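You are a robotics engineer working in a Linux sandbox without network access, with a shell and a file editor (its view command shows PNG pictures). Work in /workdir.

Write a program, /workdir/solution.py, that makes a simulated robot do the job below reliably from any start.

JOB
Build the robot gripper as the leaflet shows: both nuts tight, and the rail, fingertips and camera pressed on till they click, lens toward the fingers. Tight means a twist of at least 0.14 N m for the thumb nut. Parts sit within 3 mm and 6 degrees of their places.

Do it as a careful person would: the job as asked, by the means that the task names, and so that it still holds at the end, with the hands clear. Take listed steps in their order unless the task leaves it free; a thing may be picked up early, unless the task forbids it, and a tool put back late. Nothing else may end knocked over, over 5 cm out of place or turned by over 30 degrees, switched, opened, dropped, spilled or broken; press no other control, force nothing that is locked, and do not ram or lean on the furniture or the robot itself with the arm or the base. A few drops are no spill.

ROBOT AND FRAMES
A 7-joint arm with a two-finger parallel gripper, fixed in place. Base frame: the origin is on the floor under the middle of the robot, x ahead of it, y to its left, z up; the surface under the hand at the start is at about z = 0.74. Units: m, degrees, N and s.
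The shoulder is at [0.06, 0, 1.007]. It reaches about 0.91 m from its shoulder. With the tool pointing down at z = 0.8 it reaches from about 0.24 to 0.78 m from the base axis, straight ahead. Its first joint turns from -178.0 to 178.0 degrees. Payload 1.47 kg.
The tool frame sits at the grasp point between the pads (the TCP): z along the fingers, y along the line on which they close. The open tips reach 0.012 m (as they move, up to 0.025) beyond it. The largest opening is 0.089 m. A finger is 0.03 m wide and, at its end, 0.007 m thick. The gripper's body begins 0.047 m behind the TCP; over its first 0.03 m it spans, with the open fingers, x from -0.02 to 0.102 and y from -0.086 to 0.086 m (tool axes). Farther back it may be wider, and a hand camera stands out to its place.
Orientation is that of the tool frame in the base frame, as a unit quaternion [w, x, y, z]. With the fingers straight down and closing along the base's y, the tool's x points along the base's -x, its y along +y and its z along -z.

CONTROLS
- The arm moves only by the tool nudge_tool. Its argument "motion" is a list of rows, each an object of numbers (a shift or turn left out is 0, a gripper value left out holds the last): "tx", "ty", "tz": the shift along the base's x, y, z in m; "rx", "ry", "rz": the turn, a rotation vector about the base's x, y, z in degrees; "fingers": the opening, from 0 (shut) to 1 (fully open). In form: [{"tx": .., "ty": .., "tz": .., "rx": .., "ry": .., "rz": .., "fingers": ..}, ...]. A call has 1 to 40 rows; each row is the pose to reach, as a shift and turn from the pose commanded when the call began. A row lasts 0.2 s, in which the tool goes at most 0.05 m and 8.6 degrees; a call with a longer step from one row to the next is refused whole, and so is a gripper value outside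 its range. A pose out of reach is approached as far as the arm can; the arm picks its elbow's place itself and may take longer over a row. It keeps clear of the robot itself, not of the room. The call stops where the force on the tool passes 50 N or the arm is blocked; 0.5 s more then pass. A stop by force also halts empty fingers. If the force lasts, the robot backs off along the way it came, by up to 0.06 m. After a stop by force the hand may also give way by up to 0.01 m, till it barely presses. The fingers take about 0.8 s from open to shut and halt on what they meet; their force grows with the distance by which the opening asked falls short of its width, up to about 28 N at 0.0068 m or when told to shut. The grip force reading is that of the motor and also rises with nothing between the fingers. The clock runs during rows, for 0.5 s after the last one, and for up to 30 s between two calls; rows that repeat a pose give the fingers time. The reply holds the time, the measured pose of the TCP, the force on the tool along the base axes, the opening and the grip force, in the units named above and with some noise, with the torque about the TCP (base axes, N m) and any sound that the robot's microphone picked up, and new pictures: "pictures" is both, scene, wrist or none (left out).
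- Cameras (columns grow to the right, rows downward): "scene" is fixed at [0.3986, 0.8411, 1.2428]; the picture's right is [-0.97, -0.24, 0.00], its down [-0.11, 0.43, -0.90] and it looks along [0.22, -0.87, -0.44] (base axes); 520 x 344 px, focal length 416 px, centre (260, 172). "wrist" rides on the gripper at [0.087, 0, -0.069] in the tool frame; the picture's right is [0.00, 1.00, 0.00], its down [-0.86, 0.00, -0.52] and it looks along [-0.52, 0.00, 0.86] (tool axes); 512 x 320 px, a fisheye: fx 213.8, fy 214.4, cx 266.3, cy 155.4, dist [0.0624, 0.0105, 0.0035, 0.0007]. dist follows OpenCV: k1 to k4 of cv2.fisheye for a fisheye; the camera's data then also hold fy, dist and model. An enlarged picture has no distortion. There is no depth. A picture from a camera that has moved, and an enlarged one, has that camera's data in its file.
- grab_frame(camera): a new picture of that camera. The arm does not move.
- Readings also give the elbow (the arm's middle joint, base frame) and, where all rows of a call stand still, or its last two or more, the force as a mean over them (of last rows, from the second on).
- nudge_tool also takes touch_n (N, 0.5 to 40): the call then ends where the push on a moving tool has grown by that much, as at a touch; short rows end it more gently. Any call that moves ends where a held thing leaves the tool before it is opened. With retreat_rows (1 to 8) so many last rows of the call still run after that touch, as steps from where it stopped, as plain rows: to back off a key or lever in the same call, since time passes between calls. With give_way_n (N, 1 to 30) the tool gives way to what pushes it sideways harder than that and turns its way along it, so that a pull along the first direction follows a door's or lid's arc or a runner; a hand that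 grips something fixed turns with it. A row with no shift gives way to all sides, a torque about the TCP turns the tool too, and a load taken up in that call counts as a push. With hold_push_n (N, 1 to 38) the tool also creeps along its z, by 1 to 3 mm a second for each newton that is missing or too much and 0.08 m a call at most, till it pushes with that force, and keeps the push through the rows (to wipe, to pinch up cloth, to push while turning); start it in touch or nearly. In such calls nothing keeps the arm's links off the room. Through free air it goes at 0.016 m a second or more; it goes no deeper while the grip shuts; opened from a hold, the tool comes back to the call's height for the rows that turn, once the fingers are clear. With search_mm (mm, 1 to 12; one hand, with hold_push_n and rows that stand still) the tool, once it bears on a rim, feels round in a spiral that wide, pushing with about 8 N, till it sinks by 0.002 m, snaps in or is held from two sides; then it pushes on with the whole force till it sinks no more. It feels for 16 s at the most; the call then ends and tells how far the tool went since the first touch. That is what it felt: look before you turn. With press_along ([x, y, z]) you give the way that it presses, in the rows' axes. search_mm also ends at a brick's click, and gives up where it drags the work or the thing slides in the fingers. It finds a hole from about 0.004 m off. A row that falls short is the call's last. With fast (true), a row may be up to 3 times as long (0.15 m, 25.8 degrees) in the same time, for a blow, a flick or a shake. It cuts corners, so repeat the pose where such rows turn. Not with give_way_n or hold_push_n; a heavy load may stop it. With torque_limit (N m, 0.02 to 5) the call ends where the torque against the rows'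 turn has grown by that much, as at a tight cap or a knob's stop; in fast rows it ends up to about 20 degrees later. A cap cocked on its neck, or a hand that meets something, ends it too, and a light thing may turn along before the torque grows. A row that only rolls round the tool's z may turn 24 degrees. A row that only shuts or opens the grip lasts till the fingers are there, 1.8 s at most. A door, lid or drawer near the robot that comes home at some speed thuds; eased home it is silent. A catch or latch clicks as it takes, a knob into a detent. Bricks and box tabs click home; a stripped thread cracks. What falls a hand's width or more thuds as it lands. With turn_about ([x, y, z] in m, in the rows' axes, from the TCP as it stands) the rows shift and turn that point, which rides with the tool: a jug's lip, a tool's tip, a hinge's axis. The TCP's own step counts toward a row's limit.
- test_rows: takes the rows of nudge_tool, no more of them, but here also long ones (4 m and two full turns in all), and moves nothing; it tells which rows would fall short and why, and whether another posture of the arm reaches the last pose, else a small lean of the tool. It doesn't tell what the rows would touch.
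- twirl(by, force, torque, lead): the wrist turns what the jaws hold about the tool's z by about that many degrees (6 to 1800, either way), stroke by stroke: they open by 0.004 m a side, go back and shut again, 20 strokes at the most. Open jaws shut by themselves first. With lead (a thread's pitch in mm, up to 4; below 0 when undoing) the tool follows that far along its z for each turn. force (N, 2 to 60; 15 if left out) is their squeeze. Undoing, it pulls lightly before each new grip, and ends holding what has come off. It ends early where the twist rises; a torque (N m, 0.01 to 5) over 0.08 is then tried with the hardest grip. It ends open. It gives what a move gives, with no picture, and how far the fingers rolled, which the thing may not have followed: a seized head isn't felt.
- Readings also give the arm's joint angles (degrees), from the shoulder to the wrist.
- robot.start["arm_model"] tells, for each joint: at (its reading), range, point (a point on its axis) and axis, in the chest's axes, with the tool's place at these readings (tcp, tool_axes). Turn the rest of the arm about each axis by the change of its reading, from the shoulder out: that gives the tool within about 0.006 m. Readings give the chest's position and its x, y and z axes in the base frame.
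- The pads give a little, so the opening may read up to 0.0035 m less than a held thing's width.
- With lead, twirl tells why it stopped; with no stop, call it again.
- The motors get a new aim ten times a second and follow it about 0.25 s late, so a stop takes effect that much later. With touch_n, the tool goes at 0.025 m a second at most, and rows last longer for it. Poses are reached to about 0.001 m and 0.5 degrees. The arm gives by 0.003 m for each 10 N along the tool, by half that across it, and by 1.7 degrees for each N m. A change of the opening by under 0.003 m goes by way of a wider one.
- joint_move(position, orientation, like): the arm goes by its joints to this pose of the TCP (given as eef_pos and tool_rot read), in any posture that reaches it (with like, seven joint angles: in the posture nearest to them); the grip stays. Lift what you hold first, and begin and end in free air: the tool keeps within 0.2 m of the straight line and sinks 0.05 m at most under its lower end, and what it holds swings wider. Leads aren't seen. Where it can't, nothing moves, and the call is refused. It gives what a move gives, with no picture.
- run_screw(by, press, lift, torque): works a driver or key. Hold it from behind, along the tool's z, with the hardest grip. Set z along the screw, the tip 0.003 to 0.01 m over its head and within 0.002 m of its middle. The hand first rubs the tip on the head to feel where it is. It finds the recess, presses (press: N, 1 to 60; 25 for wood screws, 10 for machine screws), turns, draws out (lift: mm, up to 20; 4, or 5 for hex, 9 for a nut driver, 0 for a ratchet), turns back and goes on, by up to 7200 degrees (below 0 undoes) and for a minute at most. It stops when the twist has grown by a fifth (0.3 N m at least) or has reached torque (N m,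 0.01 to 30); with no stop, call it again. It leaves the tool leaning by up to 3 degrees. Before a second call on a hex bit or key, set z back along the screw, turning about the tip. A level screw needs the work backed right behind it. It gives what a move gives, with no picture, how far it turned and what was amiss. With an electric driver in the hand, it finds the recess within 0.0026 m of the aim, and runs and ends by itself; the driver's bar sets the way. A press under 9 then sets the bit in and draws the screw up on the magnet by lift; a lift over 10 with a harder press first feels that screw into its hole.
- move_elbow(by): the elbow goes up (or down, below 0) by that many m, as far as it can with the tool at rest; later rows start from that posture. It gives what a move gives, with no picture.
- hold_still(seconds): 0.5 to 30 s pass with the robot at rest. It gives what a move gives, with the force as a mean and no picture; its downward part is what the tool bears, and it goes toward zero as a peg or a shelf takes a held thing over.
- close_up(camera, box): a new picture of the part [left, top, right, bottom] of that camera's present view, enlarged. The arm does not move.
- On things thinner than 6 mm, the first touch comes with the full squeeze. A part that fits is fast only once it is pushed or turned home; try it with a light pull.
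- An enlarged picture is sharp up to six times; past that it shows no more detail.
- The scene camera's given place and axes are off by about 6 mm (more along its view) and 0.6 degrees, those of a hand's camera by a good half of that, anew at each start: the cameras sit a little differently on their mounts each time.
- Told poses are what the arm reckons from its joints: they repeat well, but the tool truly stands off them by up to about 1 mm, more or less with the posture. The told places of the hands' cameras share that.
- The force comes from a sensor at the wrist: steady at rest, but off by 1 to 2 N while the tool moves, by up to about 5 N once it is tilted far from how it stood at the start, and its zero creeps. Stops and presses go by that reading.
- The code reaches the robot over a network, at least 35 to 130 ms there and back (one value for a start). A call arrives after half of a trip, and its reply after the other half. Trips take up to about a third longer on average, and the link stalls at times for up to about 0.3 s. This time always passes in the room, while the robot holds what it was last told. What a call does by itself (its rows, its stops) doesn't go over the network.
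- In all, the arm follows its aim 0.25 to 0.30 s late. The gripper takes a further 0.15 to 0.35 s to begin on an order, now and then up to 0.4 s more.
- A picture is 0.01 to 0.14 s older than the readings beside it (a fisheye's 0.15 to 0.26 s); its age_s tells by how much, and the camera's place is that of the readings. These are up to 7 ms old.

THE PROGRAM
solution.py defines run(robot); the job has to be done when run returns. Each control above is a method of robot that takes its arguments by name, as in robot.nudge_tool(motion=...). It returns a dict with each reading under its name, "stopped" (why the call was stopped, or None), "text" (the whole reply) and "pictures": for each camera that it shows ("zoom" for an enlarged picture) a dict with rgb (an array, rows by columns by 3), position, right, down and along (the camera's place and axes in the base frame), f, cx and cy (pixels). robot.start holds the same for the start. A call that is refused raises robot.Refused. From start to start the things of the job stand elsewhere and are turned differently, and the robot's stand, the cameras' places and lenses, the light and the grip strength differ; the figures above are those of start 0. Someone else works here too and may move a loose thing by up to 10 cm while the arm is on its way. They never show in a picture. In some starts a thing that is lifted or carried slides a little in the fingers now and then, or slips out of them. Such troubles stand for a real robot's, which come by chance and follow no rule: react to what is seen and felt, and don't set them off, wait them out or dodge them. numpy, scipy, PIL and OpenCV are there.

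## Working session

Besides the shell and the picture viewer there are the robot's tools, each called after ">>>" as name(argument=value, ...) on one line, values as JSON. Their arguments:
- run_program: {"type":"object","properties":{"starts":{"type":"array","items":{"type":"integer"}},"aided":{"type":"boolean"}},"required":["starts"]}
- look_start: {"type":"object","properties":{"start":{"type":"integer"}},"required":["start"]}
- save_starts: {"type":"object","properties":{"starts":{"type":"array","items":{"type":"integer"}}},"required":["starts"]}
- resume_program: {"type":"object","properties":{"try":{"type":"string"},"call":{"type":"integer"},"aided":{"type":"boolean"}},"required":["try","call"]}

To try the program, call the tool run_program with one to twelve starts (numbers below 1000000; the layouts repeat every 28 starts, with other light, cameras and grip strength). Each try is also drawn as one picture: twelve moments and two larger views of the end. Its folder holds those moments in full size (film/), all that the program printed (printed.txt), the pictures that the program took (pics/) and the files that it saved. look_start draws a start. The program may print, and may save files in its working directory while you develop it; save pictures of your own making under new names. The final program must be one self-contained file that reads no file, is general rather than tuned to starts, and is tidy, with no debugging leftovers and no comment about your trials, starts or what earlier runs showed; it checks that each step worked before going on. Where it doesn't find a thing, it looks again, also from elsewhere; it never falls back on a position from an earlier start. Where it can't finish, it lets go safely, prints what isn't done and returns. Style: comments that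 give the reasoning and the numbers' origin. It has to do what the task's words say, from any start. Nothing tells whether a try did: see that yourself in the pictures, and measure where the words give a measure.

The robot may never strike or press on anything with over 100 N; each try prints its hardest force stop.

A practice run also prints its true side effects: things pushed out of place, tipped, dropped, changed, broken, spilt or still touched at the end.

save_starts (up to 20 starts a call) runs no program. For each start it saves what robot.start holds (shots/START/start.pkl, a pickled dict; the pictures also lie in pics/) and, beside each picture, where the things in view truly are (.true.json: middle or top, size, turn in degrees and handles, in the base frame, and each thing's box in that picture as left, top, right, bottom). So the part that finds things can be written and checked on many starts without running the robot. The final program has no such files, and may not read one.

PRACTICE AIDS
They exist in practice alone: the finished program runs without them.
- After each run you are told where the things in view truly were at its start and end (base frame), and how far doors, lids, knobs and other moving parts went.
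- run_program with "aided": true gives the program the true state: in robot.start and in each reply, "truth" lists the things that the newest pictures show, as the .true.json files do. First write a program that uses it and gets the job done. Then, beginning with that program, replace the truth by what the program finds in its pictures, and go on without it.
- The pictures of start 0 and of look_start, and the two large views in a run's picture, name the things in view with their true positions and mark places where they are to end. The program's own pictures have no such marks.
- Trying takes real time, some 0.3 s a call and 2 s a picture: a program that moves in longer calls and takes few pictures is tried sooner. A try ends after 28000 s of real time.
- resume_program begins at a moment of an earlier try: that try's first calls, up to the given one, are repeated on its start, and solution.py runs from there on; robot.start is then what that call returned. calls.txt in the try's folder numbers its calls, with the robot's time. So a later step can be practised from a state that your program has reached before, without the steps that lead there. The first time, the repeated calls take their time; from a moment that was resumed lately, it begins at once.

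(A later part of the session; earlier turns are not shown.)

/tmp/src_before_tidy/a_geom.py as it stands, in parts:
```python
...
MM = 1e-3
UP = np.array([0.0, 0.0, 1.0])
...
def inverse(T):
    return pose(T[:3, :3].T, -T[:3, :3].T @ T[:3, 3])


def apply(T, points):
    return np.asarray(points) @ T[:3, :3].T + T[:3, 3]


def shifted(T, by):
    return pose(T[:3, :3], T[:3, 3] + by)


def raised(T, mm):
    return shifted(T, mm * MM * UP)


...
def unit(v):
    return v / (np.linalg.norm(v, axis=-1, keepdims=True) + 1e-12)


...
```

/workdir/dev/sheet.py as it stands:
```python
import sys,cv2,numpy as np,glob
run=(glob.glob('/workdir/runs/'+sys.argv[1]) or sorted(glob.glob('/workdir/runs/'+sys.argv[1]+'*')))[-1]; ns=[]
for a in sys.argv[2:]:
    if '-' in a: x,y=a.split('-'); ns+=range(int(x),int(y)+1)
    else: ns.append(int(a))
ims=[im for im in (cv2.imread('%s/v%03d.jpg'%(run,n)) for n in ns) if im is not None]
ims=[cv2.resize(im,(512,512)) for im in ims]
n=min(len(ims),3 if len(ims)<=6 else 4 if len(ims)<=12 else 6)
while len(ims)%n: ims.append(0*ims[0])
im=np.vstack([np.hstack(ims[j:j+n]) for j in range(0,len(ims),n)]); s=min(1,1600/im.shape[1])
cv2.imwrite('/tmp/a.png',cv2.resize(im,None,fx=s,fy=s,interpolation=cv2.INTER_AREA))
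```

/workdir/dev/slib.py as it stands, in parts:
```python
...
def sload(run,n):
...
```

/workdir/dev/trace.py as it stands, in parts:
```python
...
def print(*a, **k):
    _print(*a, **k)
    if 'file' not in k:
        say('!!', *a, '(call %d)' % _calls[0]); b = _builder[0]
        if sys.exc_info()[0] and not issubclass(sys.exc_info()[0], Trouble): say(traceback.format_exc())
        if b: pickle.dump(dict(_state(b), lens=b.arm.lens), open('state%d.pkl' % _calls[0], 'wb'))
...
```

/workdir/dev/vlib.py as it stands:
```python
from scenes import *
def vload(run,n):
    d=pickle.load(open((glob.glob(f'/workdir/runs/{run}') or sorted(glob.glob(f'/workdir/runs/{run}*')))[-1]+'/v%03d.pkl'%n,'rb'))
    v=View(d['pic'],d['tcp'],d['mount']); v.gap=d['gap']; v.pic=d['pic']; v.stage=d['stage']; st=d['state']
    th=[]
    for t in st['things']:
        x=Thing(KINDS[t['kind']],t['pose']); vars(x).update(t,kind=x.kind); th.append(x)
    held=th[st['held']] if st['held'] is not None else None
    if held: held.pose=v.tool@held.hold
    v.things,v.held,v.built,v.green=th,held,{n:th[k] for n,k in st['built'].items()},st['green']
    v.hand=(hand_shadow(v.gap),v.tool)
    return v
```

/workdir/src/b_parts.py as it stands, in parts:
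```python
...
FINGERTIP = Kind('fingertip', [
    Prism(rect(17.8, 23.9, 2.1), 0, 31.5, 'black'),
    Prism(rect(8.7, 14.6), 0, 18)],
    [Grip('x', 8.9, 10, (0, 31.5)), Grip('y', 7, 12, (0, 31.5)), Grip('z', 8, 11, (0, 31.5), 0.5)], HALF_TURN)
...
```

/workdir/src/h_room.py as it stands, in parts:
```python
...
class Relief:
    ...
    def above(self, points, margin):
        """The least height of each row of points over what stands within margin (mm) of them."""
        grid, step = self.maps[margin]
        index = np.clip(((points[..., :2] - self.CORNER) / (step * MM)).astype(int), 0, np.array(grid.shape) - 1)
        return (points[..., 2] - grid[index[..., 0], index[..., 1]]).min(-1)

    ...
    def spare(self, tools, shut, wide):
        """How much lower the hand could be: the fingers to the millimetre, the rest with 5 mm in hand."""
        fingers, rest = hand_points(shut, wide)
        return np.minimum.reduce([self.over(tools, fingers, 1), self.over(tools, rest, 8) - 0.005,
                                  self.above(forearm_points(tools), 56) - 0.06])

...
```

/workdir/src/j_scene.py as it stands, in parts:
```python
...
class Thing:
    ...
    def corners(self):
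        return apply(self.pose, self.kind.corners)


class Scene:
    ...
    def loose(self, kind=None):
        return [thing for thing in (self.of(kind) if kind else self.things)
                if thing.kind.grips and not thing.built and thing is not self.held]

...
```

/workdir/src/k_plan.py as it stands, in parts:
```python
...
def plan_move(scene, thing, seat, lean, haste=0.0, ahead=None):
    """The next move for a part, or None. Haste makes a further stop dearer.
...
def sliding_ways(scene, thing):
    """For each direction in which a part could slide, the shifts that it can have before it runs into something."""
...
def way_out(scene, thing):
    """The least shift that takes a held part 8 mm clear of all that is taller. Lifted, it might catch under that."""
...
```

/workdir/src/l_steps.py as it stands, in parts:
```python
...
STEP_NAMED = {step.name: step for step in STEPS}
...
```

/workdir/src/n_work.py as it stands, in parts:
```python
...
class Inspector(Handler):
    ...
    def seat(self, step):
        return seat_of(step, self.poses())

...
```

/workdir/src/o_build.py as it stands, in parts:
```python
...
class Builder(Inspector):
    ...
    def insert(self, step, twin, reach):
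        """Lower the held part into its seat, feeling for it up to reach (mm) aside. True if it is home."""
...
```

View /tmp/a.png

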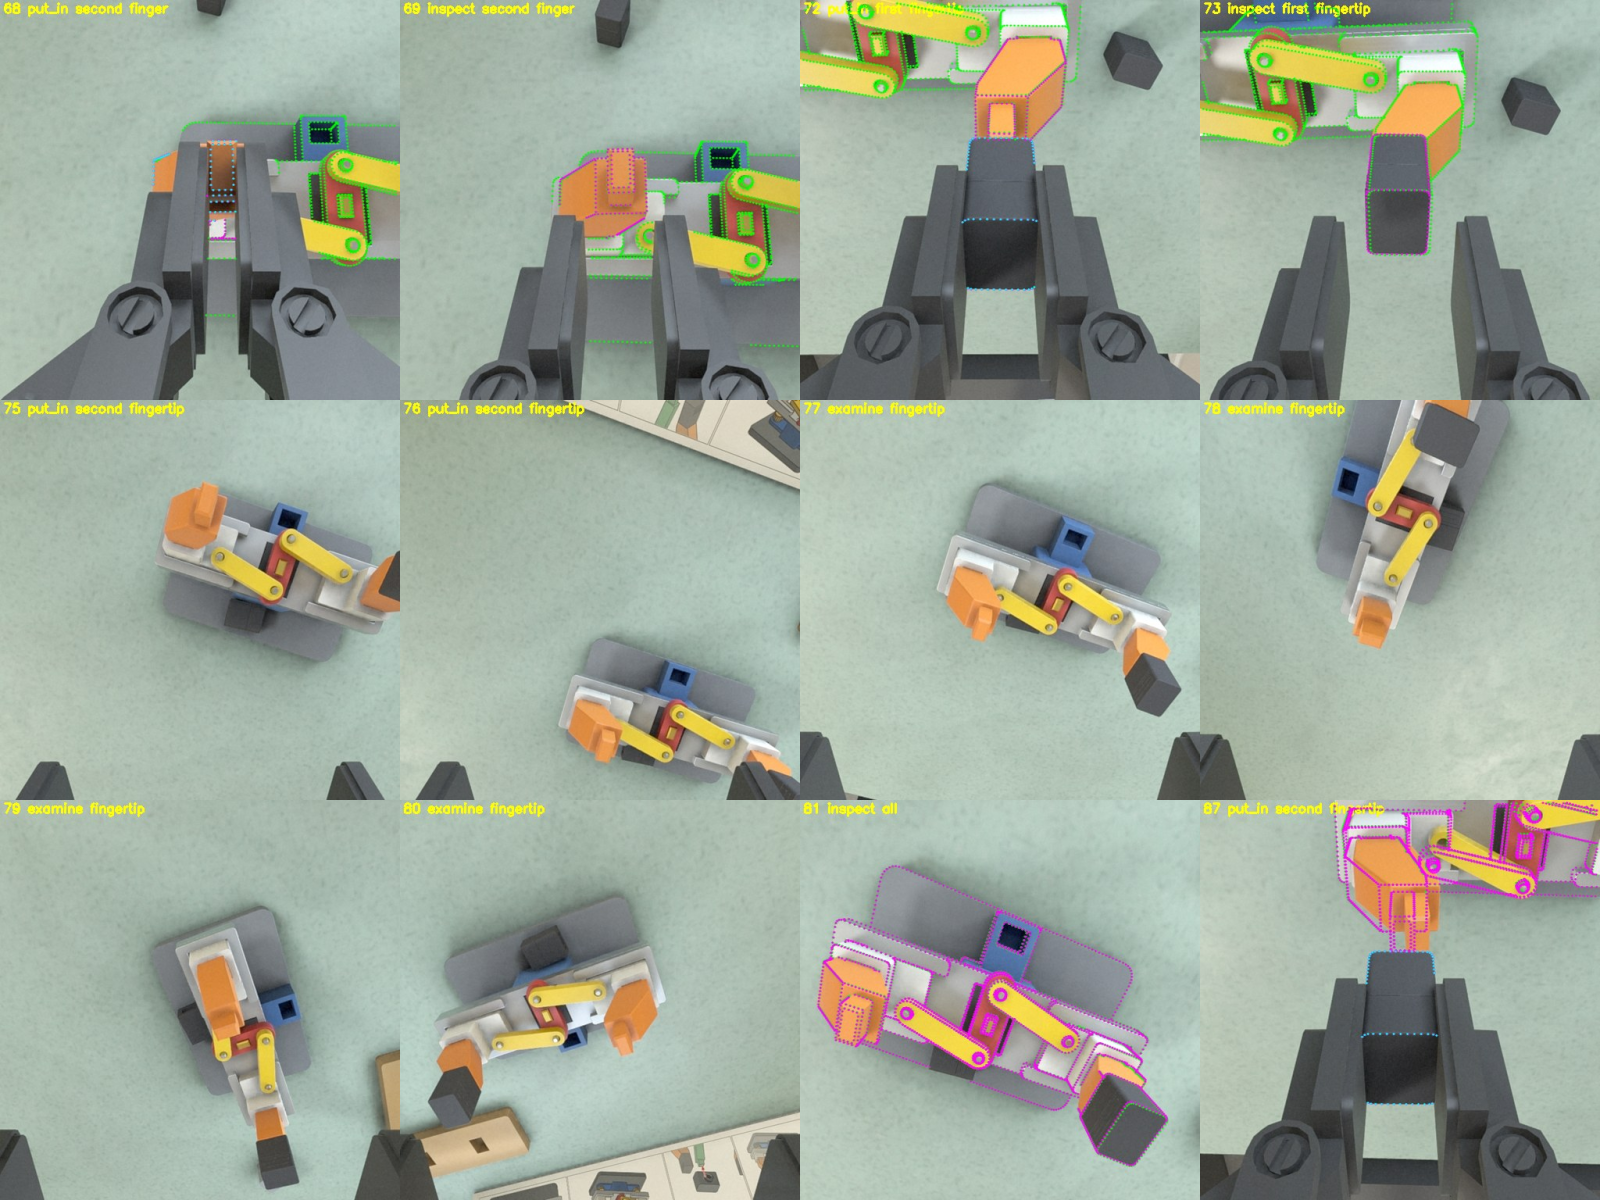

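```bash
cd /workdir && cat src/k_plan.py src/h_room.py
```

```text
# ---------------------------------------------------------------------------
# Planning a part's way to its seat: at once, or set down for a better hold
# ---------------------------------------------------------------------------

# What it costs to set a part down and take it anew, in the units of the grasps' costs.
REGRASP = 3.0

# The post and the finger barely stand, so they are stood against the foot's side. These are their poses before a
# wall that runs along x, with the side to which they would fall turned to it.
BRACED = {POST: at(y=-6), FINGER: at(y=-7, yaw=-90)}

# The tool's pose and opening at the part, the part's pose in the tool frame, and the width held. The part goes to a
# stop on the table, where brace may point to a wall or it may be let go aslant; or else to its seat, where it arrives
# in the like turn twin.
Move = collections.namedtuple('Move', 'cost thing tool opening hold width stop brace twin aslant', defaults=[False])
# The shut fingers' pose behind a part or just over it, their way from there, and whether they are to bear on it.
Push = collections.namedtuple('Push', 'cost thing tool way on_top')


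def move_of(cost, thing, here, grasp, stop=None, brace=None, twin=None):
    return Move(cost, thing, here.tool(grasp), here.opening(grasp), inverse(here.grasps.tools[grasp]),
                here.grasps.widths[grasp], stop, brace, twin)


def is_braced(kind, rest):
    return kind in BRACED and rest[2, 2] > 0.999


def stop_costs(kind):
    """The cost of setting a part down in each of its rests; one that topples easily costs more."""
    return np.array([REGRASP + (1 if is_braced(kind, rest) else (10 / kind.steadiness(rest[:3, :3])) ** 2)
                     for rest in kind.rests])


def onward_costs(kind, seated):
    """For each rest and each grasp: what the way on to the seat costs once the part is lifted from that rest."""
    lying, own = np.array(lying_ways_of(kind)), grasps_of(kind).costs
    onward = np.tile(seated, (len(lying), 1))
    for _ in range(3):
        through = lying + (stop_costs(kind) + (own + lying + onward).min(1))[:, None]
        onward = np.array([np.minimum(seated, np.delete(through, k, 0).min(0)) for k in range(len(lying))])
    return onward


def free_spots(scene, relief, thing):
    """Bare places for a part, well within reach: first roomy ones near its way to the foot, and far from the brink."""
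    cells = scene.cells[scene.open_cells() & (scene.table.inside(scene.cells) > thing.kind.radius + 0.03)]
    grid, step = relief.maps[8]
    room = cv2.distanceTransform((grid < TABLE_Z + MM).astype(np.uint8), cv2.DIST_L2, 5) * step * MM
    room = room[tuple(((cells[:, :2] - relief.CORNER) / (step * MM)).astype(int).T)] - thing.kind.radius
    radius = np.linalg.norm((cells - SHOULDER)[:, :2], axis=1)
    way = sum(np.linalg.norm((cells - other.middle)[:, :2], axis=1) for other in (thing, *scene.of(FOOT)))
    cost = way + 12 * np.maximum(0, 0.05 - room) + 5 * np.maximum(0, np.abs(radius - 0.46) - 0.08)
    cost += 6 * np.maximum(0, 0.13 - scene.table.inside(cells))
    spots = []
    for k in np.argsort(cost):
        if room[k] > 0.004 and 0.28 < radius[k] < 0.68:
            if all(math.dist(cells[k], spot) > 0.07 for spot in spots + scene.blocked):
                spots.append(cells[k])
    return spots


def stops(kind, rest, spots, foot, relief):
    """Ways to set a part down in a rest, the cheapest first: a further cost, the pose, and the way to its brace."""
    if is_braced(kind, rest) and foot:
        for (yaw, half), x in itertools.product(((0, 55), (90, 84.9), (-90, 84.9), (180, 55)), (0, 20, -20, 40, -40)):
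            wall = foot.pose @ at(yaw=yaw) @ at(x, -half)
            T, brace = wall @ BRACED[kind], wall[:3, 1]
            # The part must have room there, and to come in from the front.
            points = apply(T, kind.points)
            if min(relief.above(points - 0.004 * brace, 1), relief.above(points - 0.018 * brace, 8)) > -0.001:
                yield 0, T, brace
    upright = sum(np.allclose(rest[2, :3], (rest @ twin)[2, :3], atol=0.01) for twin in kind.twins)
    for count, spot in enumerate(spots):
        for yaw in np.arange(0, 360 / upright, 30) + heading(spot - SHOULDER):
            yield 0.25 * count + 30 * is_braced(kind, rest), pose(turn('z', yaw), spot) @ rest, None


def staged_moves(scene, relief, thing, here, seated, foot):
    """Moves that set the part down where it can be taken for its seat, or at least nearer to that."""
    kind, own = thing.kind, here.grasps.costs
    lying, onward = np.array(lying_ways_of(kind)), onward_costs(kind, seated)
    if thing.staged:
        # It lies well within reach already, so to lay it down the same way again must lead straight to its seat.
        onward[kind.rest_of(thing.pose[2, :3])] = seated
    hopes = (own + here.costs.min(0) + lying).min(1) + stop_costs(kind) + (own + lying + onward).min(1)
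    best, spots = math.inf, free_spots(scene, relief, thing)[:14]
    for k in np.argsort(hopes):
        useful = np.isfinite(lying[k]) & (np.isfinite(here.costs.min(0)) | np.isfinite(onward[k]))
        for extra, T, brace in stops(kind, kind.rests[k], spots, foot, relief):
            if hopes[k] + 1.5 * extra >= best:
                break
            stop, cost = Stance(kind, T, relief, only=useful), stop_costs(kind)[k] + extra
            grasps, costs = best_grasps([here, stop], limit=best - cost)
            if len(grasps):
                _, further = best_grasps([stop], onward[k], limit=best - cost - costs[0])
                if len(further):
                    best = cost + costs[0] + further[0]
                    yield move_of(best, thing, here, grasps[0], stop.place(grasps[0]), brace)


def misgivings(tools, failed):
    """What tool poses, in a part's frame, cost more for being within 18 degrees and 8 mm of ones that failed."""
    return sum(2.0 * ((tools[:, :3, :3] * tool[:3, :3]).sum((1, 2)) > 2.9)
               * (np.linalg.norm(tools[:, :3, 3] - tool[:3, 3], axis=1) < 0.008) for tool in failed)


def stances_of(thing, relief, failed):
    """The ways to take a part where it is: first square to it, then ever more askew."""
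    for skews in ((0,), (12, -12), (24, -24)):
        here = Stance(thing.kind, thing.pose, relief, skews=skews)
        here.costs += misgivings(here.grasps.tools, failed)
        here.test(np.flatnonzero(np.isfinite(here.costs.min(0))))
        yield here


def seated_stance(kind, seat, relief, lean):
    """The grasps for putting a part in. One that is held far from its middle would swivel in the pads when pressed."""
    there = Stance(kind, seat, relief, lean, only=grasps_of(kind).levers < 0.03)
    there.test(np.flatnonzero(np.isfinite(there.costs.min(0))))
    return there


def can_take(thing, relief):
    return any(len(best_grasps([Stance(thing.kind, thing.pose, relief, skews=(skew,))])[0]) for skew in (0, 12, -12))


def plan_move(scene, thing, seat, lean, haste=0.0, ahead=None):
    """The next move for a part, or None. Haste makes a further stop dearer.

    With ahead, the shapes that will be built before its turn comes, the part is only moved to a stop,
    and one where it won't be in the way of the work.
    """
    kind, relief = thing.kind, scene.relief(thing)
    later = Relief(scene.shapes(thing) + ahead, scene.table) if ahead else relief
    there = seated_stance(kind, seat, later, lean)
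    for here in stances_of(thing, relief, scene.failed[kind]):
        grasps, costs = best_grasps([here, there]) if ahead is None and not here.skews.any() else ([], [])
        moves = [move_of(cost - haste, thing, here, grasp, twin=inverse(seat) @ there.place(grasp))
                 for grasp, cost in zip(grasps, costs)]
        least = (here.grasps.costs + here.costs.min(0)).min() + (there.grasps.costs + there.costs.min(0)).min()
        if not moves or moves[0].cost > least + REGRASP:
            moves += staged_moves(scene, later, thing, here, there.costs.min(0), ahead is None and scene.of(FOOT)[0])
        if moves:
            return min(moves, key=lambda move: move.cost)
    return None


@functools.cache
def basins(kind):
    """A part's directions that may be upward as it is let go, the rest that it rolls into, and the angle to spare."""
    ups = ends = unit(RANDOM.normal(size=(2500, 3)))
    arms = kind.weight_at - kind.corners
    for _ in range(150):
        # It rolls over its lowest corner, the way that lets its weight sink.
        arm = arms[(ends @ arms.T).argmax(1)]
        ends = unit(ends - 0.025 * unit(arm - (arm * ends).sum(1, keepdims=True) * ends))
    rests = kind.rest_of(ends)
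    return ups, rests, np.degrees(np.arccos(np.where(rests == rests[:, None], -1, ups @ ups.T).max(1)))


def plan_tip(scene, thing, seat, lean):
    """A move that lets a part go aslant, just over the table, to roll into a better rest; or None.

    It serves thin parts, which can't be set down cleanly by a leaning hand, and those that lean on other things.
    """
    kind, relief = thing.kind, scene.relief(thing)
    grasps, (ups, rests, margins) = grasps_of(kind), basins(kind)
    seated = seated_stance(kind, seat, relief, lean).costs.min(0)
    worth = (grasps.costs + lying_ways_of(kind) + onward_costs(kind, seated)).min(1)
    # A rest that leads nowhere is still the better, the nearer it is to the usual one.
    worth = np.minimum(worth, [40 - 10 * rest[2, :3] @ kind.usual[2, :3] for rest in kind.rests]) + stop_costs(kind)
    present = np.inf if thing.doubt is TILTED else worth[kind.rest_of(thing.pose[2, :3])]
    slants = [turn('y', -slant) @ turn('z', spin) @ DOWN
              for slant, spin in itertools.product((0, 20, 30, 40, 48, 55), range(0, 360, 45))]
    for here in stances_of(thing, relief, scene.failed[kind]):
        costs, options = grasps.costs + here.costs.min(0), []
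        for grasp in [grasp for grasp in np.argsort(costs)[:1500:3] if costs[grasp] < np.inf]:
            rots = slants @ grasps.tools[grasp, :3, :3].T
            near = (rots[:, 2] @ ups.T).argmax(1)
            hand = np.vstack(hand_points(grasps.widths[grasp], min(FULL_GAP, grasps.widths[grasp] + PLAY)))
            lows = [(rots[:, 2] @ points.T).min(1) for points in (kind.corners, apply(grasps.tools[grasp], hand))]
            fall = np.maximum(0, lows[0] - lows[1])
            cost = costs[grasp] + worth[rests[near]] + 400 * fall + (25 / margins[near]) ** 2
            better = (worth[rests[near]] < present) & (margins[near] > 9)
            options += [(cost[k], grasp, rots[k]) for k in np.flatnonzero(better)]
        options.sort(key=lambda option: option[0])
        moves, spots = [], free_spots(scene, relief, thing)[:6]
        for (cost, grasp, rot), (count, spot) in itertools.product(options[:30], enumerate(spots)):
            places = np.array([pose(turn('z', yaw), spot) @ kind.resting(rot) for yaw in range(0, 360, 30)])
            tools, width = places @ grasps.tools[grasp], grasps.widths[grasp]
            total = cost + strain(tools) + 0.25 * count + 400 * np.maximum(0, -relief.spare(tools, width, width + PLAY))
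            moves.append(move_of(total.min(), thing, here, grasp, places[total.argmin()])._replace(aslant=True))
        if any(move.cost < np.inf for move in moves):
            return min(moves, key=lambda move: move.cost)
    return None


# The lengths by which a part may be slid, and by how much a push must better its place.
MARKS, LEAST_GAIN = np.arange(0, 0.16, 0.003)[:, None], 0.015


def sliding_ways(scene, thing):
    """For each direction in which a part could slide, the shifts that it can have before it runs into something."""
    body = apply(thing.pose, thing.kind.points[::3]) + 0.002 * UP
    others = [other for other in scene.things if other is not thing and math.dist(other.middle, thing.middle) < 0.45]
    for angle in heading(thing.middle - SHOULDER) + np.arange(0, 360, 15):
        shifts = MARKS * turn('z', angle)[:, 0]
        inside = sum(other.kind.occupies(apply(inverse(other.pose), body + shifts[:, None])).sum(1) for other in others)
        # It may touch something at first.
        yield shifts[:np.argmin(np.r_[inside <= inside[0], False])]


def way_out(scene, thing):
    """The least shift that takes a held part 8 mm clear of all that is taller. Lifted, it might catch under that."""
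    relief, width = scene.relief(), round(thing.width, 3)
    lid = apply(thing.pose, thing.kind.points[::3]) * (1, 1, 0) + (thing.corners[:, 2].max() + 0.002) * UP
    found = []
    for shifts in sliding_ways(scene, thing) if relief.above(lid, 8) < 0 else ():
        tools = np.array([raised(shifted(scene.arm.tool, shift), 2) for shift in shifts[:20]])
        free = np.cumprod(relief.spare(tools, width, width) > 0)
        found += list(shifts[np.flatnonzero(free * (relief.above(lid + shifts[:20, None], 8) > 0))])
    return min(found, key=np.linalg.norm, default=None)


def push_ways(scene, thing, relief):
    """The directions in which a part could be pushed, each with what its place would gain at the marks along it."""
    body = apply(thing.pose, thing.kind.points[::3])
    fixed = [other for other in scene.things if other not in scene.loose()]
    fixed = np.vstack([apply(other.pose, other.kind.points[::3]) for other in fixed])
    fixed = KDTree(fixed[fixed[:, 2] > body[:, 2].min() + 0.008, :2])
    for shifts in sliding_ways(scene, thing):
        places = thing.middle + shifts
        # With the tool upright the arm reaches 0.72 m from its shoulder; to 0.65 m is near enough.
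        badness = np.maximum(0, np.linalg.norm((places - SHOULDER)[:, :2], axis=1) - 0.65)
        badness += np.maximum(0, 0.06 - fixed.query(places[:, :2])[0])
        badness += np.maximum(0, 0.08 - scene.table.inside(places))
        heights = relief.above(body + shifts[:, None], 8)
        gains = (badness[0] - badness)[:np.argmin(np.r_[heights > min(0, heights[0]) - 0.002, False])]
        if gains.max() > LEAST_GAIN:
            yield unit(shifts[1]), gains


def push_stances(scene, thing, relief):
    """Free poses of the shut hand that have its lowest edge in a part or on it, at its middle or toward an end.

    Each comes with its cost, and with whether it is on the part.
    """
    weight, floor = apply(thing.pose, thing.kind.weight_at), thing.corners[:, 2].min()
    end = max(thing.corners - weight, key=lambda arm: math.hypot(*arm[:2]))
    own = Relief([(thing.kind, thing.pose)], scene.table)
    rots = np.array([turn('z', heading(weight - SHOULDER) + yaw) @ turn('y', -lean) @ turn('z', spin) @ DOWN
                     for yaw, lean in itertools.product(range(0, 360, 15), (0, 15, 30, 38, 46, 54))
                     for spin in ((0, 90, 180, -90) if lean else (0,))])
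    lowest = np.c_[np.sign(rots[:, 2, :2].round(3)) * (-0.016, -0.007), np.full(len(rots), tip_reach(0))]
    for share, height in itertools.product((0, 0.8, -0.8), (floor + 0.0025, weight[2] + 0.002, None)):
        point = np.r_[(weight + share * end)[:2], height or floor]
        tools = np.array([pose(rot, point - rot @ edge) for rot, edge in zip(rots, lowest)])
        if height is None:
            tools[:, 2, 3] -= own.spare(tools, 0, 0)
        # To drag by friction is the last resort.
        costs = strain(tools) + 3 * np.abs(rots[:, 2, 1]) + (abs(share) + 100 * (height - floor) if height else 12)
        costs += 1.5 * (relief.over(tools, hand_points(0, 0)[0], 8) < 0)
        free = np.isfinite(costs) & (relief.spare(tools, 0, 0) > MM)
        yield from ((cost, tool, height is None) for cost, tool in zip(costs[free], tools[free]))


def behind(thing, tool, way):
    """The shut hand's pose, drawn back till it is clear of the part; None unless it meets it within 15 mm."""
    fingers = apply(tool, box_points([np.add(box, [(-2, 2), (-2, 2), (0, -1.5)]) for box in hand_boxes(0)[0]], 3))
    shifts = (0.015 - MARKS[:45]) * way
    touched = thing.kind.occupies(apply(inverse(thing.pose), fingers + shifts[:, None])).any(1)
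    back = touched[5:].argmin()
    return shifted(tool, shifts[5 + back]) if touched[back:5 + back].any() and not touched[5 + back] else None


def plan_push(scene, thing):
    """A push with the shut fingers that brings a part nearer or into the open; or None."""
    relief, best = scene.relief(thing), Push(np.inf, thing, None, None, False)
    options = [(cost - 60 * gains.max(), tool, on_top, way, gains) for (cost, tool, on_top), (way, gains)
               in itertools.product(push_stances(scene, thing, relief), push_ways(scene, thing, relief))]
    options.sort(key=lambda option: option[0])
    for hope, tool, on_top, way, gains in options[:5000] + [option for option in options[5000:] if option[2]][:500]:
        if hope > best.cost:
            break
        tool = raised(tool, 3) if on_top else behind(thing, tool, way)
        if tool is not None and relief.spare(np.array([tool, tool @ at(z=-HOVER)]), 0, 0).min() > MM:
            tools = np.array([raised(shifted(tool, step), -4 * on_top) for step in MARKS[:len(gains)] * way])
            gained = gains * np.cumprod(np.isfinite(strain(tools)) & (relief.spare(tools, 0, 0) > MM))
            cost = hope + 60 * (gains.max() - gained.max())
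            cost += np.sum(misgivings(inverse(thing.pose) @ tool[None], scene.failed[thing.kind]))
            if gained.max() > LEAST_GAIN and cost < best.cost:
                best = Push(cost, thing, tool, MARKS[gained.argmax()] * way, on_top)
    return best if best.cost < np.inf else None


def plan_rest(scene, thing):
    """A place on the table for a part as it is held now: in one of its rests, or else just as it hangs."""
    kind, relief = thing.kind, scene.relief(thing)
    width, found = round(thing.width, 3), []
    rests = [(rest @ twin, cost + (rest is not kind.usual) + 30 * is_braced(kind, rest))
             for rest, cost in zip(kind.rests, stop_costs(kind)) for twin in kind.twins[:4]
             if lean_of(rest @ twin @ inverse(thing.hold)) < MOST_LEAN + 5]
    rests.append((kind.resting(DOWN @ thing.hold[:3, :3]), 25))
    for (count, spot), (rest, cost) in itertools.product(enumerate(free_spots(scene, relief, thing)[:10]), rests):
        places = np.array([pose(turn('z', yaw), spot) @ rest for yaw in range(0, 360, 30)])
        tools = places @ inverse(thing.hold)
        # After a slide the fingers may reach lower than the part, which then has to fall the rest of the way.
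        falls = np.maximum(0, -relief.spare(tools, width, width + PLAY))
        found += zip(strain(tools) + cost + 0.2 * count + 1000 * falls, places)
    cost, place = min(found, key=lambda f: f[0], default=(np.inf, None))
    if cost == np.inf:
        raise Trouble(f'there is no place to set the {kind.name} down')
    return place


# ---------------------------------------------------------------------------
# Keeping clear of things
# ---------------------------------------------------------------------------

def box_points(boxes, spacing):
    """Points on the faces of boxes (mm), at most so far apart."""
    points = []
    for box in boxes:
        axes = [np.linspace(a, b, 1 + math.ceil((b - a) / spacing)) for a, b in box]
        grid = np.stack(np.meshgrid(*axes, indexing='ij'), -1).reshape(-1, 3)
        points.append(grid[(grid[..., None] == np.array(box)).any((1, 2))])
    return np.vstack(points) * MM


def swept_boxes(shut, wide):
    """The hand's boxes, grown to all that they pass through between two openings."""
    return [[[(min(a[0], b[0]), max(a[1], b[1])) for a, b in zip(*pair)] for pair in zip(*group)]
            for group in zip(hand_boxes(shut), hand_boxes(wide))]


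@functools.cache
def hand_points(shut, wide):
    fingers, rest = swept_boxes(shut, wide)
    return box_points(fingers, 4), box_points(rest, 15)


def toward_elbow(wrist):
    """The forearm's direction. The elbow stands above the line to the shoulder, by the triangle of the two links."""
    home = unit(SHOULDER - wrist)
    span = np.minimum(np.linalg.norm(SHOULDER - wrist, axis=1, keepdims=True), ARM_SPAN)
    cosine = np.clip((FOREARM ** 2 + span ** 2 - (ARM_SPAN - FOREARM) ** 2) / (2 * FOREARM * span), -1, 1)
    return home * cosine + unit(UP - home[:, 2:] * home) * np.sqrt(1 - cosine ** 2)


def forearm_points(tools):
    """Points along the wrist and the forearm, which are about 0.055 m thick around them.

    The wrist's bend may also hang straight below the hand's axis.
    """
    axis, wrist = tools[:, :3, 2], wrist_of(tools)
    back, way = tools[:, :3, 3] - HAND_LENGTH * axis, toward_elbow(wrist)
    hanging = back - WRIST_OFFSET * unit(UP - axis[:, 2:] * axis) * (axis[:, 2:] > -0.9)
    return np.stack([back, hanging, wrist, wrist + 0.07 * way, wrist + 0.14 * way, wrist + 0.21 * way], 1)


class Relief:
    """The height of whatever stands at each point of the table, on a grid of 1 mm.

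    What is above the relief can also leave straight upward, so one test serves a pose and the way to it.
    """
    CORNER, SHAPE = np.array([-0.2, -1.1]), (1400, 2200)

    def __init__(self, things, table):
        top, self.table = np.full(self.SHAPE, TABLE_Z, np.float32), table
        for solid, T in things:
            for prism in solid.prisms:
                if prism.colour:
                    self.paint(top, prism, T)
        self.maps = {1: (cv2.dilate(top, np.ones((3, 3))), 1)}
        coarse = cv2.dilate(top, np.ones((5, 5)))[2::4, 2::4].copy()
        cells = self.CORNER + (np.moveaxis(np.indices(coarse.shape), 0, -1) + 0.5) * 4 * MM
        coarse[table.inside(cells, walls_only=True) < 0] = 2.0
        for margin in (8, 20, 56):
            brush = cv2.getStructuringElement(cv2.MORPH_ELLIPSE, (margin // 2 + 1,) * 2)
            self.maps[margin] = (cv2.dilate(coarse, brush), 4)

    def paint(self, top, prism, T):
        corners = apply(T, prism.corners())
        low = np.clip(((corners.min(0)[:2] - self.CORNER) / MM).astype(int), 0, self.SHAPE)
        high = np.clip(((corners.max(0)[:2] - self.CORNER) / MM).astype(int) + 1, 0, self.SHAPE)
        x, y = (self.CORNER[k] + (np.arange(low[k], high[k]) + 0.5) * MM for k in (0, 1))
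        ceiling, floor = np.full((len(x), len(y)), np.inf), np.full((len(x), len(y)), -np.inf)
        faces = np.vstack([np.c_[prism.normals, 0 * prism.offsets], UP, -UP]) @ prism.frame @ T[:3, :3].T
        for (a, b, c), d in zip(faces, (faces @ corners.T).max(1)):
            height = (d - a * x[:, None] - b * y) / (c if abs(c) > 1e-5 else 1e-5)
            if c > -1e-5:
                ceiling = np.minimum(ceiling, height)
            else:
                floor = np.maximum(floor, height)
        window = top[low[0]:high[0], low[1]:high[1]]
        window[...] = np.where(ceiling > floor, np.maximum(window, ceiling), window)

    def above(self, points, margin):
        """The least height of each row of points over what stands within margin (mm) of them."""
        grid, step = self.maps[margin]
        index = np.clip(((points[..., :2] - self.CORNER) / (step * MM)).astype(int), 0, np.array(grid.shape) - 1)
        return (points[..., 2] - grid[index[..., 0], index[..., 1]]).min(-1)

    def over(self, tools, points, margin):
        """The same for points that ride on the tool."""
        return self.above(points @ tools[:, :3, :3].transpose(0, 2, 1) + tools[:, None, :3, 3], margin)

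    def spare(self, tools, shut, wide):
        """How much lower the hand could be: the fingers to the millimetre, the rest with 5 mm in hand."""
        fingers, rest = hand_points(shut, wide)
        return np.minimum.reduce([self.over(tools, fingers, 1), self.over(tools, rest, 8) - 0.005,
                                  self.above(forearm_points(tools), 56) - 0.06])

    def route(self, start, goal, gaps, load, margin=20):
        """A way from polar numbers to a pose. Parts may slip, so it is as low as is safe, and away from the brink.

        The fingers may be anywhere between their gaps, and load holds points of what they carry, in the tool frame.
        Where the arm can't keep the margin (mm) round things, it keeps a smaller one.
        """
        end = polar(goal)
        count = 3 + int(np.abs((end - start) / (1.5, 0.015, 0.03, 4, 4, 6)).max())
        share = np.linspace(0, 1, count)[:, None]
        fingers, rest = hand_points(*np.sort(gaps).round(2))
        points, ways = np.vstack([fingers[::3], rest, load]), []
        for dip in (0, 0.06, 0.13, 0.22):
            numbers = start + (end - start) * share
            numbers[:, 1] -= np.sin(math.pi * share[:, 0]) ** 0.7 * np.clip(numbers[:, 1] - 0.32, 0, dip)
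            tools = np.array([from_polar(row) for row in numbers])
            room = np.minimum(self.over(tools, points, margin), self.above(forearm_points(tools), 56) - 0.055)
            need = 0.75 * margin * MM - room
            steps = [math.dist(A[:3, 3], B[:3, 3]) + 0.002 * angle_between(A, B) for A, B in zip(tools, tools[1:])]
            marks = np.r_[0, np.cumsum(steps)]
            # Ramps of one in one, and a level stretch of 20 mm beyond each high place.
            ramps = np.maximum(0, np.abs(marks - marks[:, None]) - 0.02)
            tools[:, 2, 3] = (np.maximum(0, need) + tools[:, 2, 3] - ramps).max(1)
            short = max(0, 0.002 - spare_reach(tools).min())
            brink = np.maximum(0, 0.12 - self.table.inside(tools[:, :3, 3])).mean() if len(load) else 0
            ways.append((tools[:, 2, 3].mean() + 0.2 * dip + 20 * short + 2 * brink, short, tools))
        _, short, tools = min(ways, key=lambda way: way[0])
        if short < 0.008:
            return [*tools, goal]
        if margin > 8:
            return self.route(start, goal, gaps, load, 8)
        raise Trouble('there is no free way for the hand')
```

```bash
cd /workdir && python dev/sheet.py 023_start92 82-83 && cat dev/slib.py && grep -n '#27[3-9]' runs/023_start92/trace.txt | cut -c1-300; ls runs/023_start92/state*
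```

```text
from vlib import *
class FakeArm:
    gap=FULL_GAP; sounds=[]
def sload(run,n):
    d=pickle.load(open(f'/workdir/runs/{run}/state{n}.pkl','rb'))
    s=Scene.__new__(Scene); s.arm=FakeArm(); s.arm.mount=d['mount']; s.arm.lens=d['lens']; s.table=Table.__new__(Table); vars(s.table).update(d['table'])
    def mk(t):
        x=Thing(KINDS[t['kind']],t['pose']); vars(x).update(t,kind=x.kind); return x
    s.things=[mk(t) for t in d['things']]; s.lost=[mk(t) for t in d['lost']]; s.held=None; s.green=d['green']; s.calibrated=True
    s.blocked,s.failed=[],collections.defaultdict(list); s.cells=np.array(list(itertools.product(np.arange(0, 1.05, 0.02), np.arange(-1, 1, 0.02), [TABLE_Z])))
    b=Builder.__new__(Builder); b.scene=s; b.arm=s.arm; b.built={n:s.things[k] for n,k in d['built'].items()}; b.given_up=0
    return b
489:  #273 t800 7r d[ -33.2    6.2 -143.2] f0.46  -> went[ -33.     6.8 -143.4] z838.9 F[ 0.4  0.6 -0.4] gap40.8
491:  #275 t804 14r d[ 10.9   0.5 -54.1] touch_n=4 -> went[ 10.2   0.2 -54.4] z784.5 F[ 0.4  0.1 -1. ] gap40.8
492:  #276 t805 1r d[0. 0. 0.] f0.00  -> went[0.1 0.1 0.9] z785.4 F[ 0.4  0.4 -0.9] gap32.0
493:  #277 t808 12r d[-0.3  0.2 33.5] touch_n=15 -> went[ 0.1 -0.1 33.1] z818.5 F[-0.9  0.9 -1.7] gap32.0
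495:  #278 t809 move_elbow by=0.2 -> went[ 0.   0.  -0.1] z818.4 F[-0.1  1.  -1.4] gap32.0
496:  #279 t812 9r d[-117.5   10.3  -24.9]  -> went[-117.7   10.4  -24.7] z793.7 F[ 0.1  0.6 -0.9] gap32.0
runs/023_start92/state109.pkl
runs/023_start92/state122.pkl
runs/023_start92/state135.pkl
runs/023_start92/state148.pkl
runs/023_start92/state162.pkl
runs/023_start92/state175.pkl
runs/023_start92/state187.pkl
runs/023_start92/state20.pkl
runs/023_start92/state208.pkl
runs/023_start92/state218.pkl
runs/023_start92/state232.pkl
runs/023_start92/state246.pkl
runs/023_start92/state252.pkl
runs/023_start92/state271.pkl
runs/023_start92/state284.pkl
runs/023_start92/state295.pkl
runs/023_start92/state301.pkl
runs/023_start92/state302.pkl
runs/023_start92/state320.pkl
runs/023_start92/state33.pkl
runs/023_start92/state347.pkl
runs/023_start92/state359.pkl
runs/023_start92/state370.pkl
runs/023_start92/state372.pkl
runs/023_start92/state375.pkl
runs/023_start92/state378.pkl
runs/023_start92/state381.pkl
runs/023_start92/state384.pkl
runs/023_start92/state387.pkl
runs/023_start92/state390.pkl
runs/023_start92/state393.pkl
runs/023_start92/state396.pkl
runs/023_start92/state399.pkl
runs/023_start92/state422.pkl
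runs/023_start92/state428.pkl
runs/023_start92/state444.pkl
runs/023_start92/state450.pkl
runs/023_start92/state451.pkl
runs/023_start92/state51.pkl
runs/023_start92/state72.pkl
runs/023_start92/state85.pkl
runs/023_start92/state95.pkl
```

View /tmp/a.png

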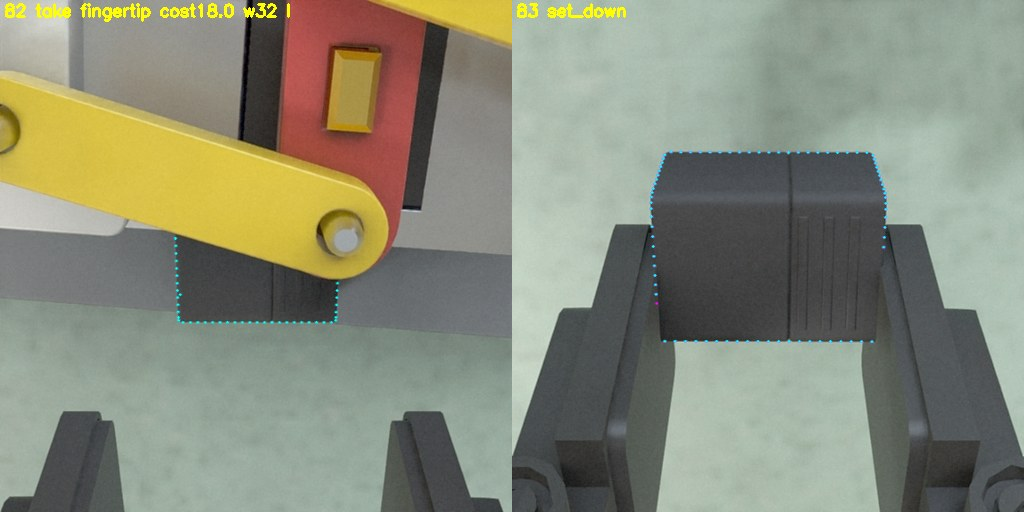

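```bash
cd /workdir/dev && cat > /tmp/t1.py <<'E'
import sys; sys.path.insert(0,'/workdir/dev')
from slib import *
b=sload('023_start92',271); s=b.scene
th=s.loose(TIP)[0] if 'TIP' in globals() else s.loose(FINGERTIP)[0]
F=b.built['foot'].pose
print('tip in foot',apply(inverse(F),th.corners).min(0)/MM,apply(inverse(F),th.corners).max(0)/MM)
print('crank',apply(inverse(F),b.built['crank'].corners).min(0)/MM,apply(inverse(F),b.built['crank'].corners).max(0)/MM)
step=STEP_NAMED['second fingertip']
m=plan_move(s,th,b.seat(step),step.lean,1)
print(m.cost,m.width,(inverse(F)@m.tool).round(3))
th.pose=shifted(th.pose,np.array([0.3,1.4,0])*MM)
print('tip in foot',apply(inverse(F),th.corners).min(0)/MM,apply(inverse(F),th.corners).max(0)/MM)
s.arm.tool=shifted(m.tool,np.array([0.3,1.4,0])*MM); th.hold=m.hold; th.width=0.032; s.held=th
print(way_out(s,th))
relief, width = s.relief(), round(th.width, 3)
lid = apply(th.pose, th.kind.points[::3]) * (1, 1, 0) + (th.corners[:, 2].max() + 0.002) * UP
print(relief.above(lid,8), relief.above(lid,1))
for shifts in sliding_ways(s,th):
    if len(shifts)<2: continue
    tools = np.array([raised(shifted(s.arm.tool, shift), 2) for shift in shifts[:20]])
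    print(len(shifts), (F[:3,:3].T@unit(shifts[1])).round(2), (relief.spare(tools,width,width)/MM).round(1)[:8], (relief.above(lid + shifts[:20, None], 8)/MM).round(0)[:8])
E
python /tmp/t1.py
```

```text
tip in foot [-25.31 -51.65  15.9 ] [  8.03 -25.27  33.7 ]
crank [ -9.73 -26.21  61.93] [ 9.3  27.7  82.05]
17.959871204503973 0.0315 [[-0.08  1.   -0.01 -0.01]
 [ 0.98  0.08  0.17 -0.05]
 [ 0.17  0.   -0.98  0.04]
 [ 0.    0.    0.    1.  ]]
tip in foot [-26.71 -51.34  15.9 ] [  6.63 -24.96  33.7 ]
[-0.01  0.01  0.  ]
-0.0463499653289946 -0.03599133371812424
2 [-0.85  0.53  0.  ] [ 5.3 -5.7] [-46. -46.]
3 [-0.96  0.29  0.  ] [ 5.3 -5.7 -5.7] [-46. -46. -46.]
54 [-1.    0.03 -0.  ] [  5.3   5.3   5.3 -10.7 -26.7 -26.7 -45.7 -45.7] [-46. -46. -46. -46. -46. -46. -44. -44.]
54 [-0.97 -0.23 -0.  ] [  5.3   6.    6.  -10.7 -26.7 -26.7 -43.4 -45.7] [-46. -46. -46. -44. -44. -44. -44. -44.]
54 [-0.88 -0.47 -0.  ] [  5.3   6.    6.    6.7 -26.7 -26.7 -26.7 -45.7] [-46. -46. -46. -44. -44. -44. -26.  20.]
54 [-0.73 -0.69 -0.  ] [  5.3   6.    6.    6.7 -24.4 -26.7 -26.7 -26.7] [-46. -46. -46. -44. -44.  20.  20.  20.]
54 [-0.53 -0.85 -0.  ] [  5.3   6.    6.7   6.7   7.4  -8.4 -24.5 -24.5] [-46. -46. -46. -44.  20.  20.  20.  20.]
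54 [-0.29 -0.96 -0.  ] [5.3 6.  6.7 7.4 7.4 8.1 8.8 9.4] [-46. -46. -46. -44.  20.  20.  20.  20.]
54 [-0.03 -1.   -0.  ] [5.3 6.  6.7 7.4 7.4 8.1 8.8 9.4] [-46. -46. -44. -44.  20.  20.  20.  20.]
54 [ 0.23 -0.97 -0.  ] [5.3 6.  6.7 7.4 7.4 8.1 8.8 9.4] [-46. -46. -44. -44.  20.  20.  20.  20.]
54 [ 0.47 -0.88 -0.  ] [5.3 6.  6.7 6.7 7.4 8.1 8.1 8.8] [-46. -46. -46. -44.  20.  20.  20.  20.]
54 [ 0.69 -0.73 -0.  ] [5.3 6.  6.7 6.7 7.4 7.4 8.1 8.1] [-46. -46. -46. -44. -44.  20.  20.  20.]
54 [ 0.85 -0.53 -0.  ] [5.3 6.  6.  6.7 6.7 6.7 7.4 7.4] [-46. -46. -46. -46. -44. -44. -26.  20.]
54 [ 0.96 -0.29 -0.  ] [5.3 6.  6.  6.  6.  6.  6.7 6.7] [-46. -46. -46. -46. -46. -46. -44. -44.]
54 [ 1.   -0.03  0.  ] [5.3 5.3 5.3 5.3 5.3 6.  6.  6. ] [-46. -46. -46. -46. -46. -46. -46. -46.]
4 [0.97 0.23 0.  ] [ 5.3 -5.7 -5.7 -5.7] [-46. -46. -46. -46.]
2 [0.88 0.47 0.  ] [ 5.3 -5.7] [-46. -46.]
2 [0.73 0.69 0.  ] [ 5.3 -5.7] [-46. -46.]
```

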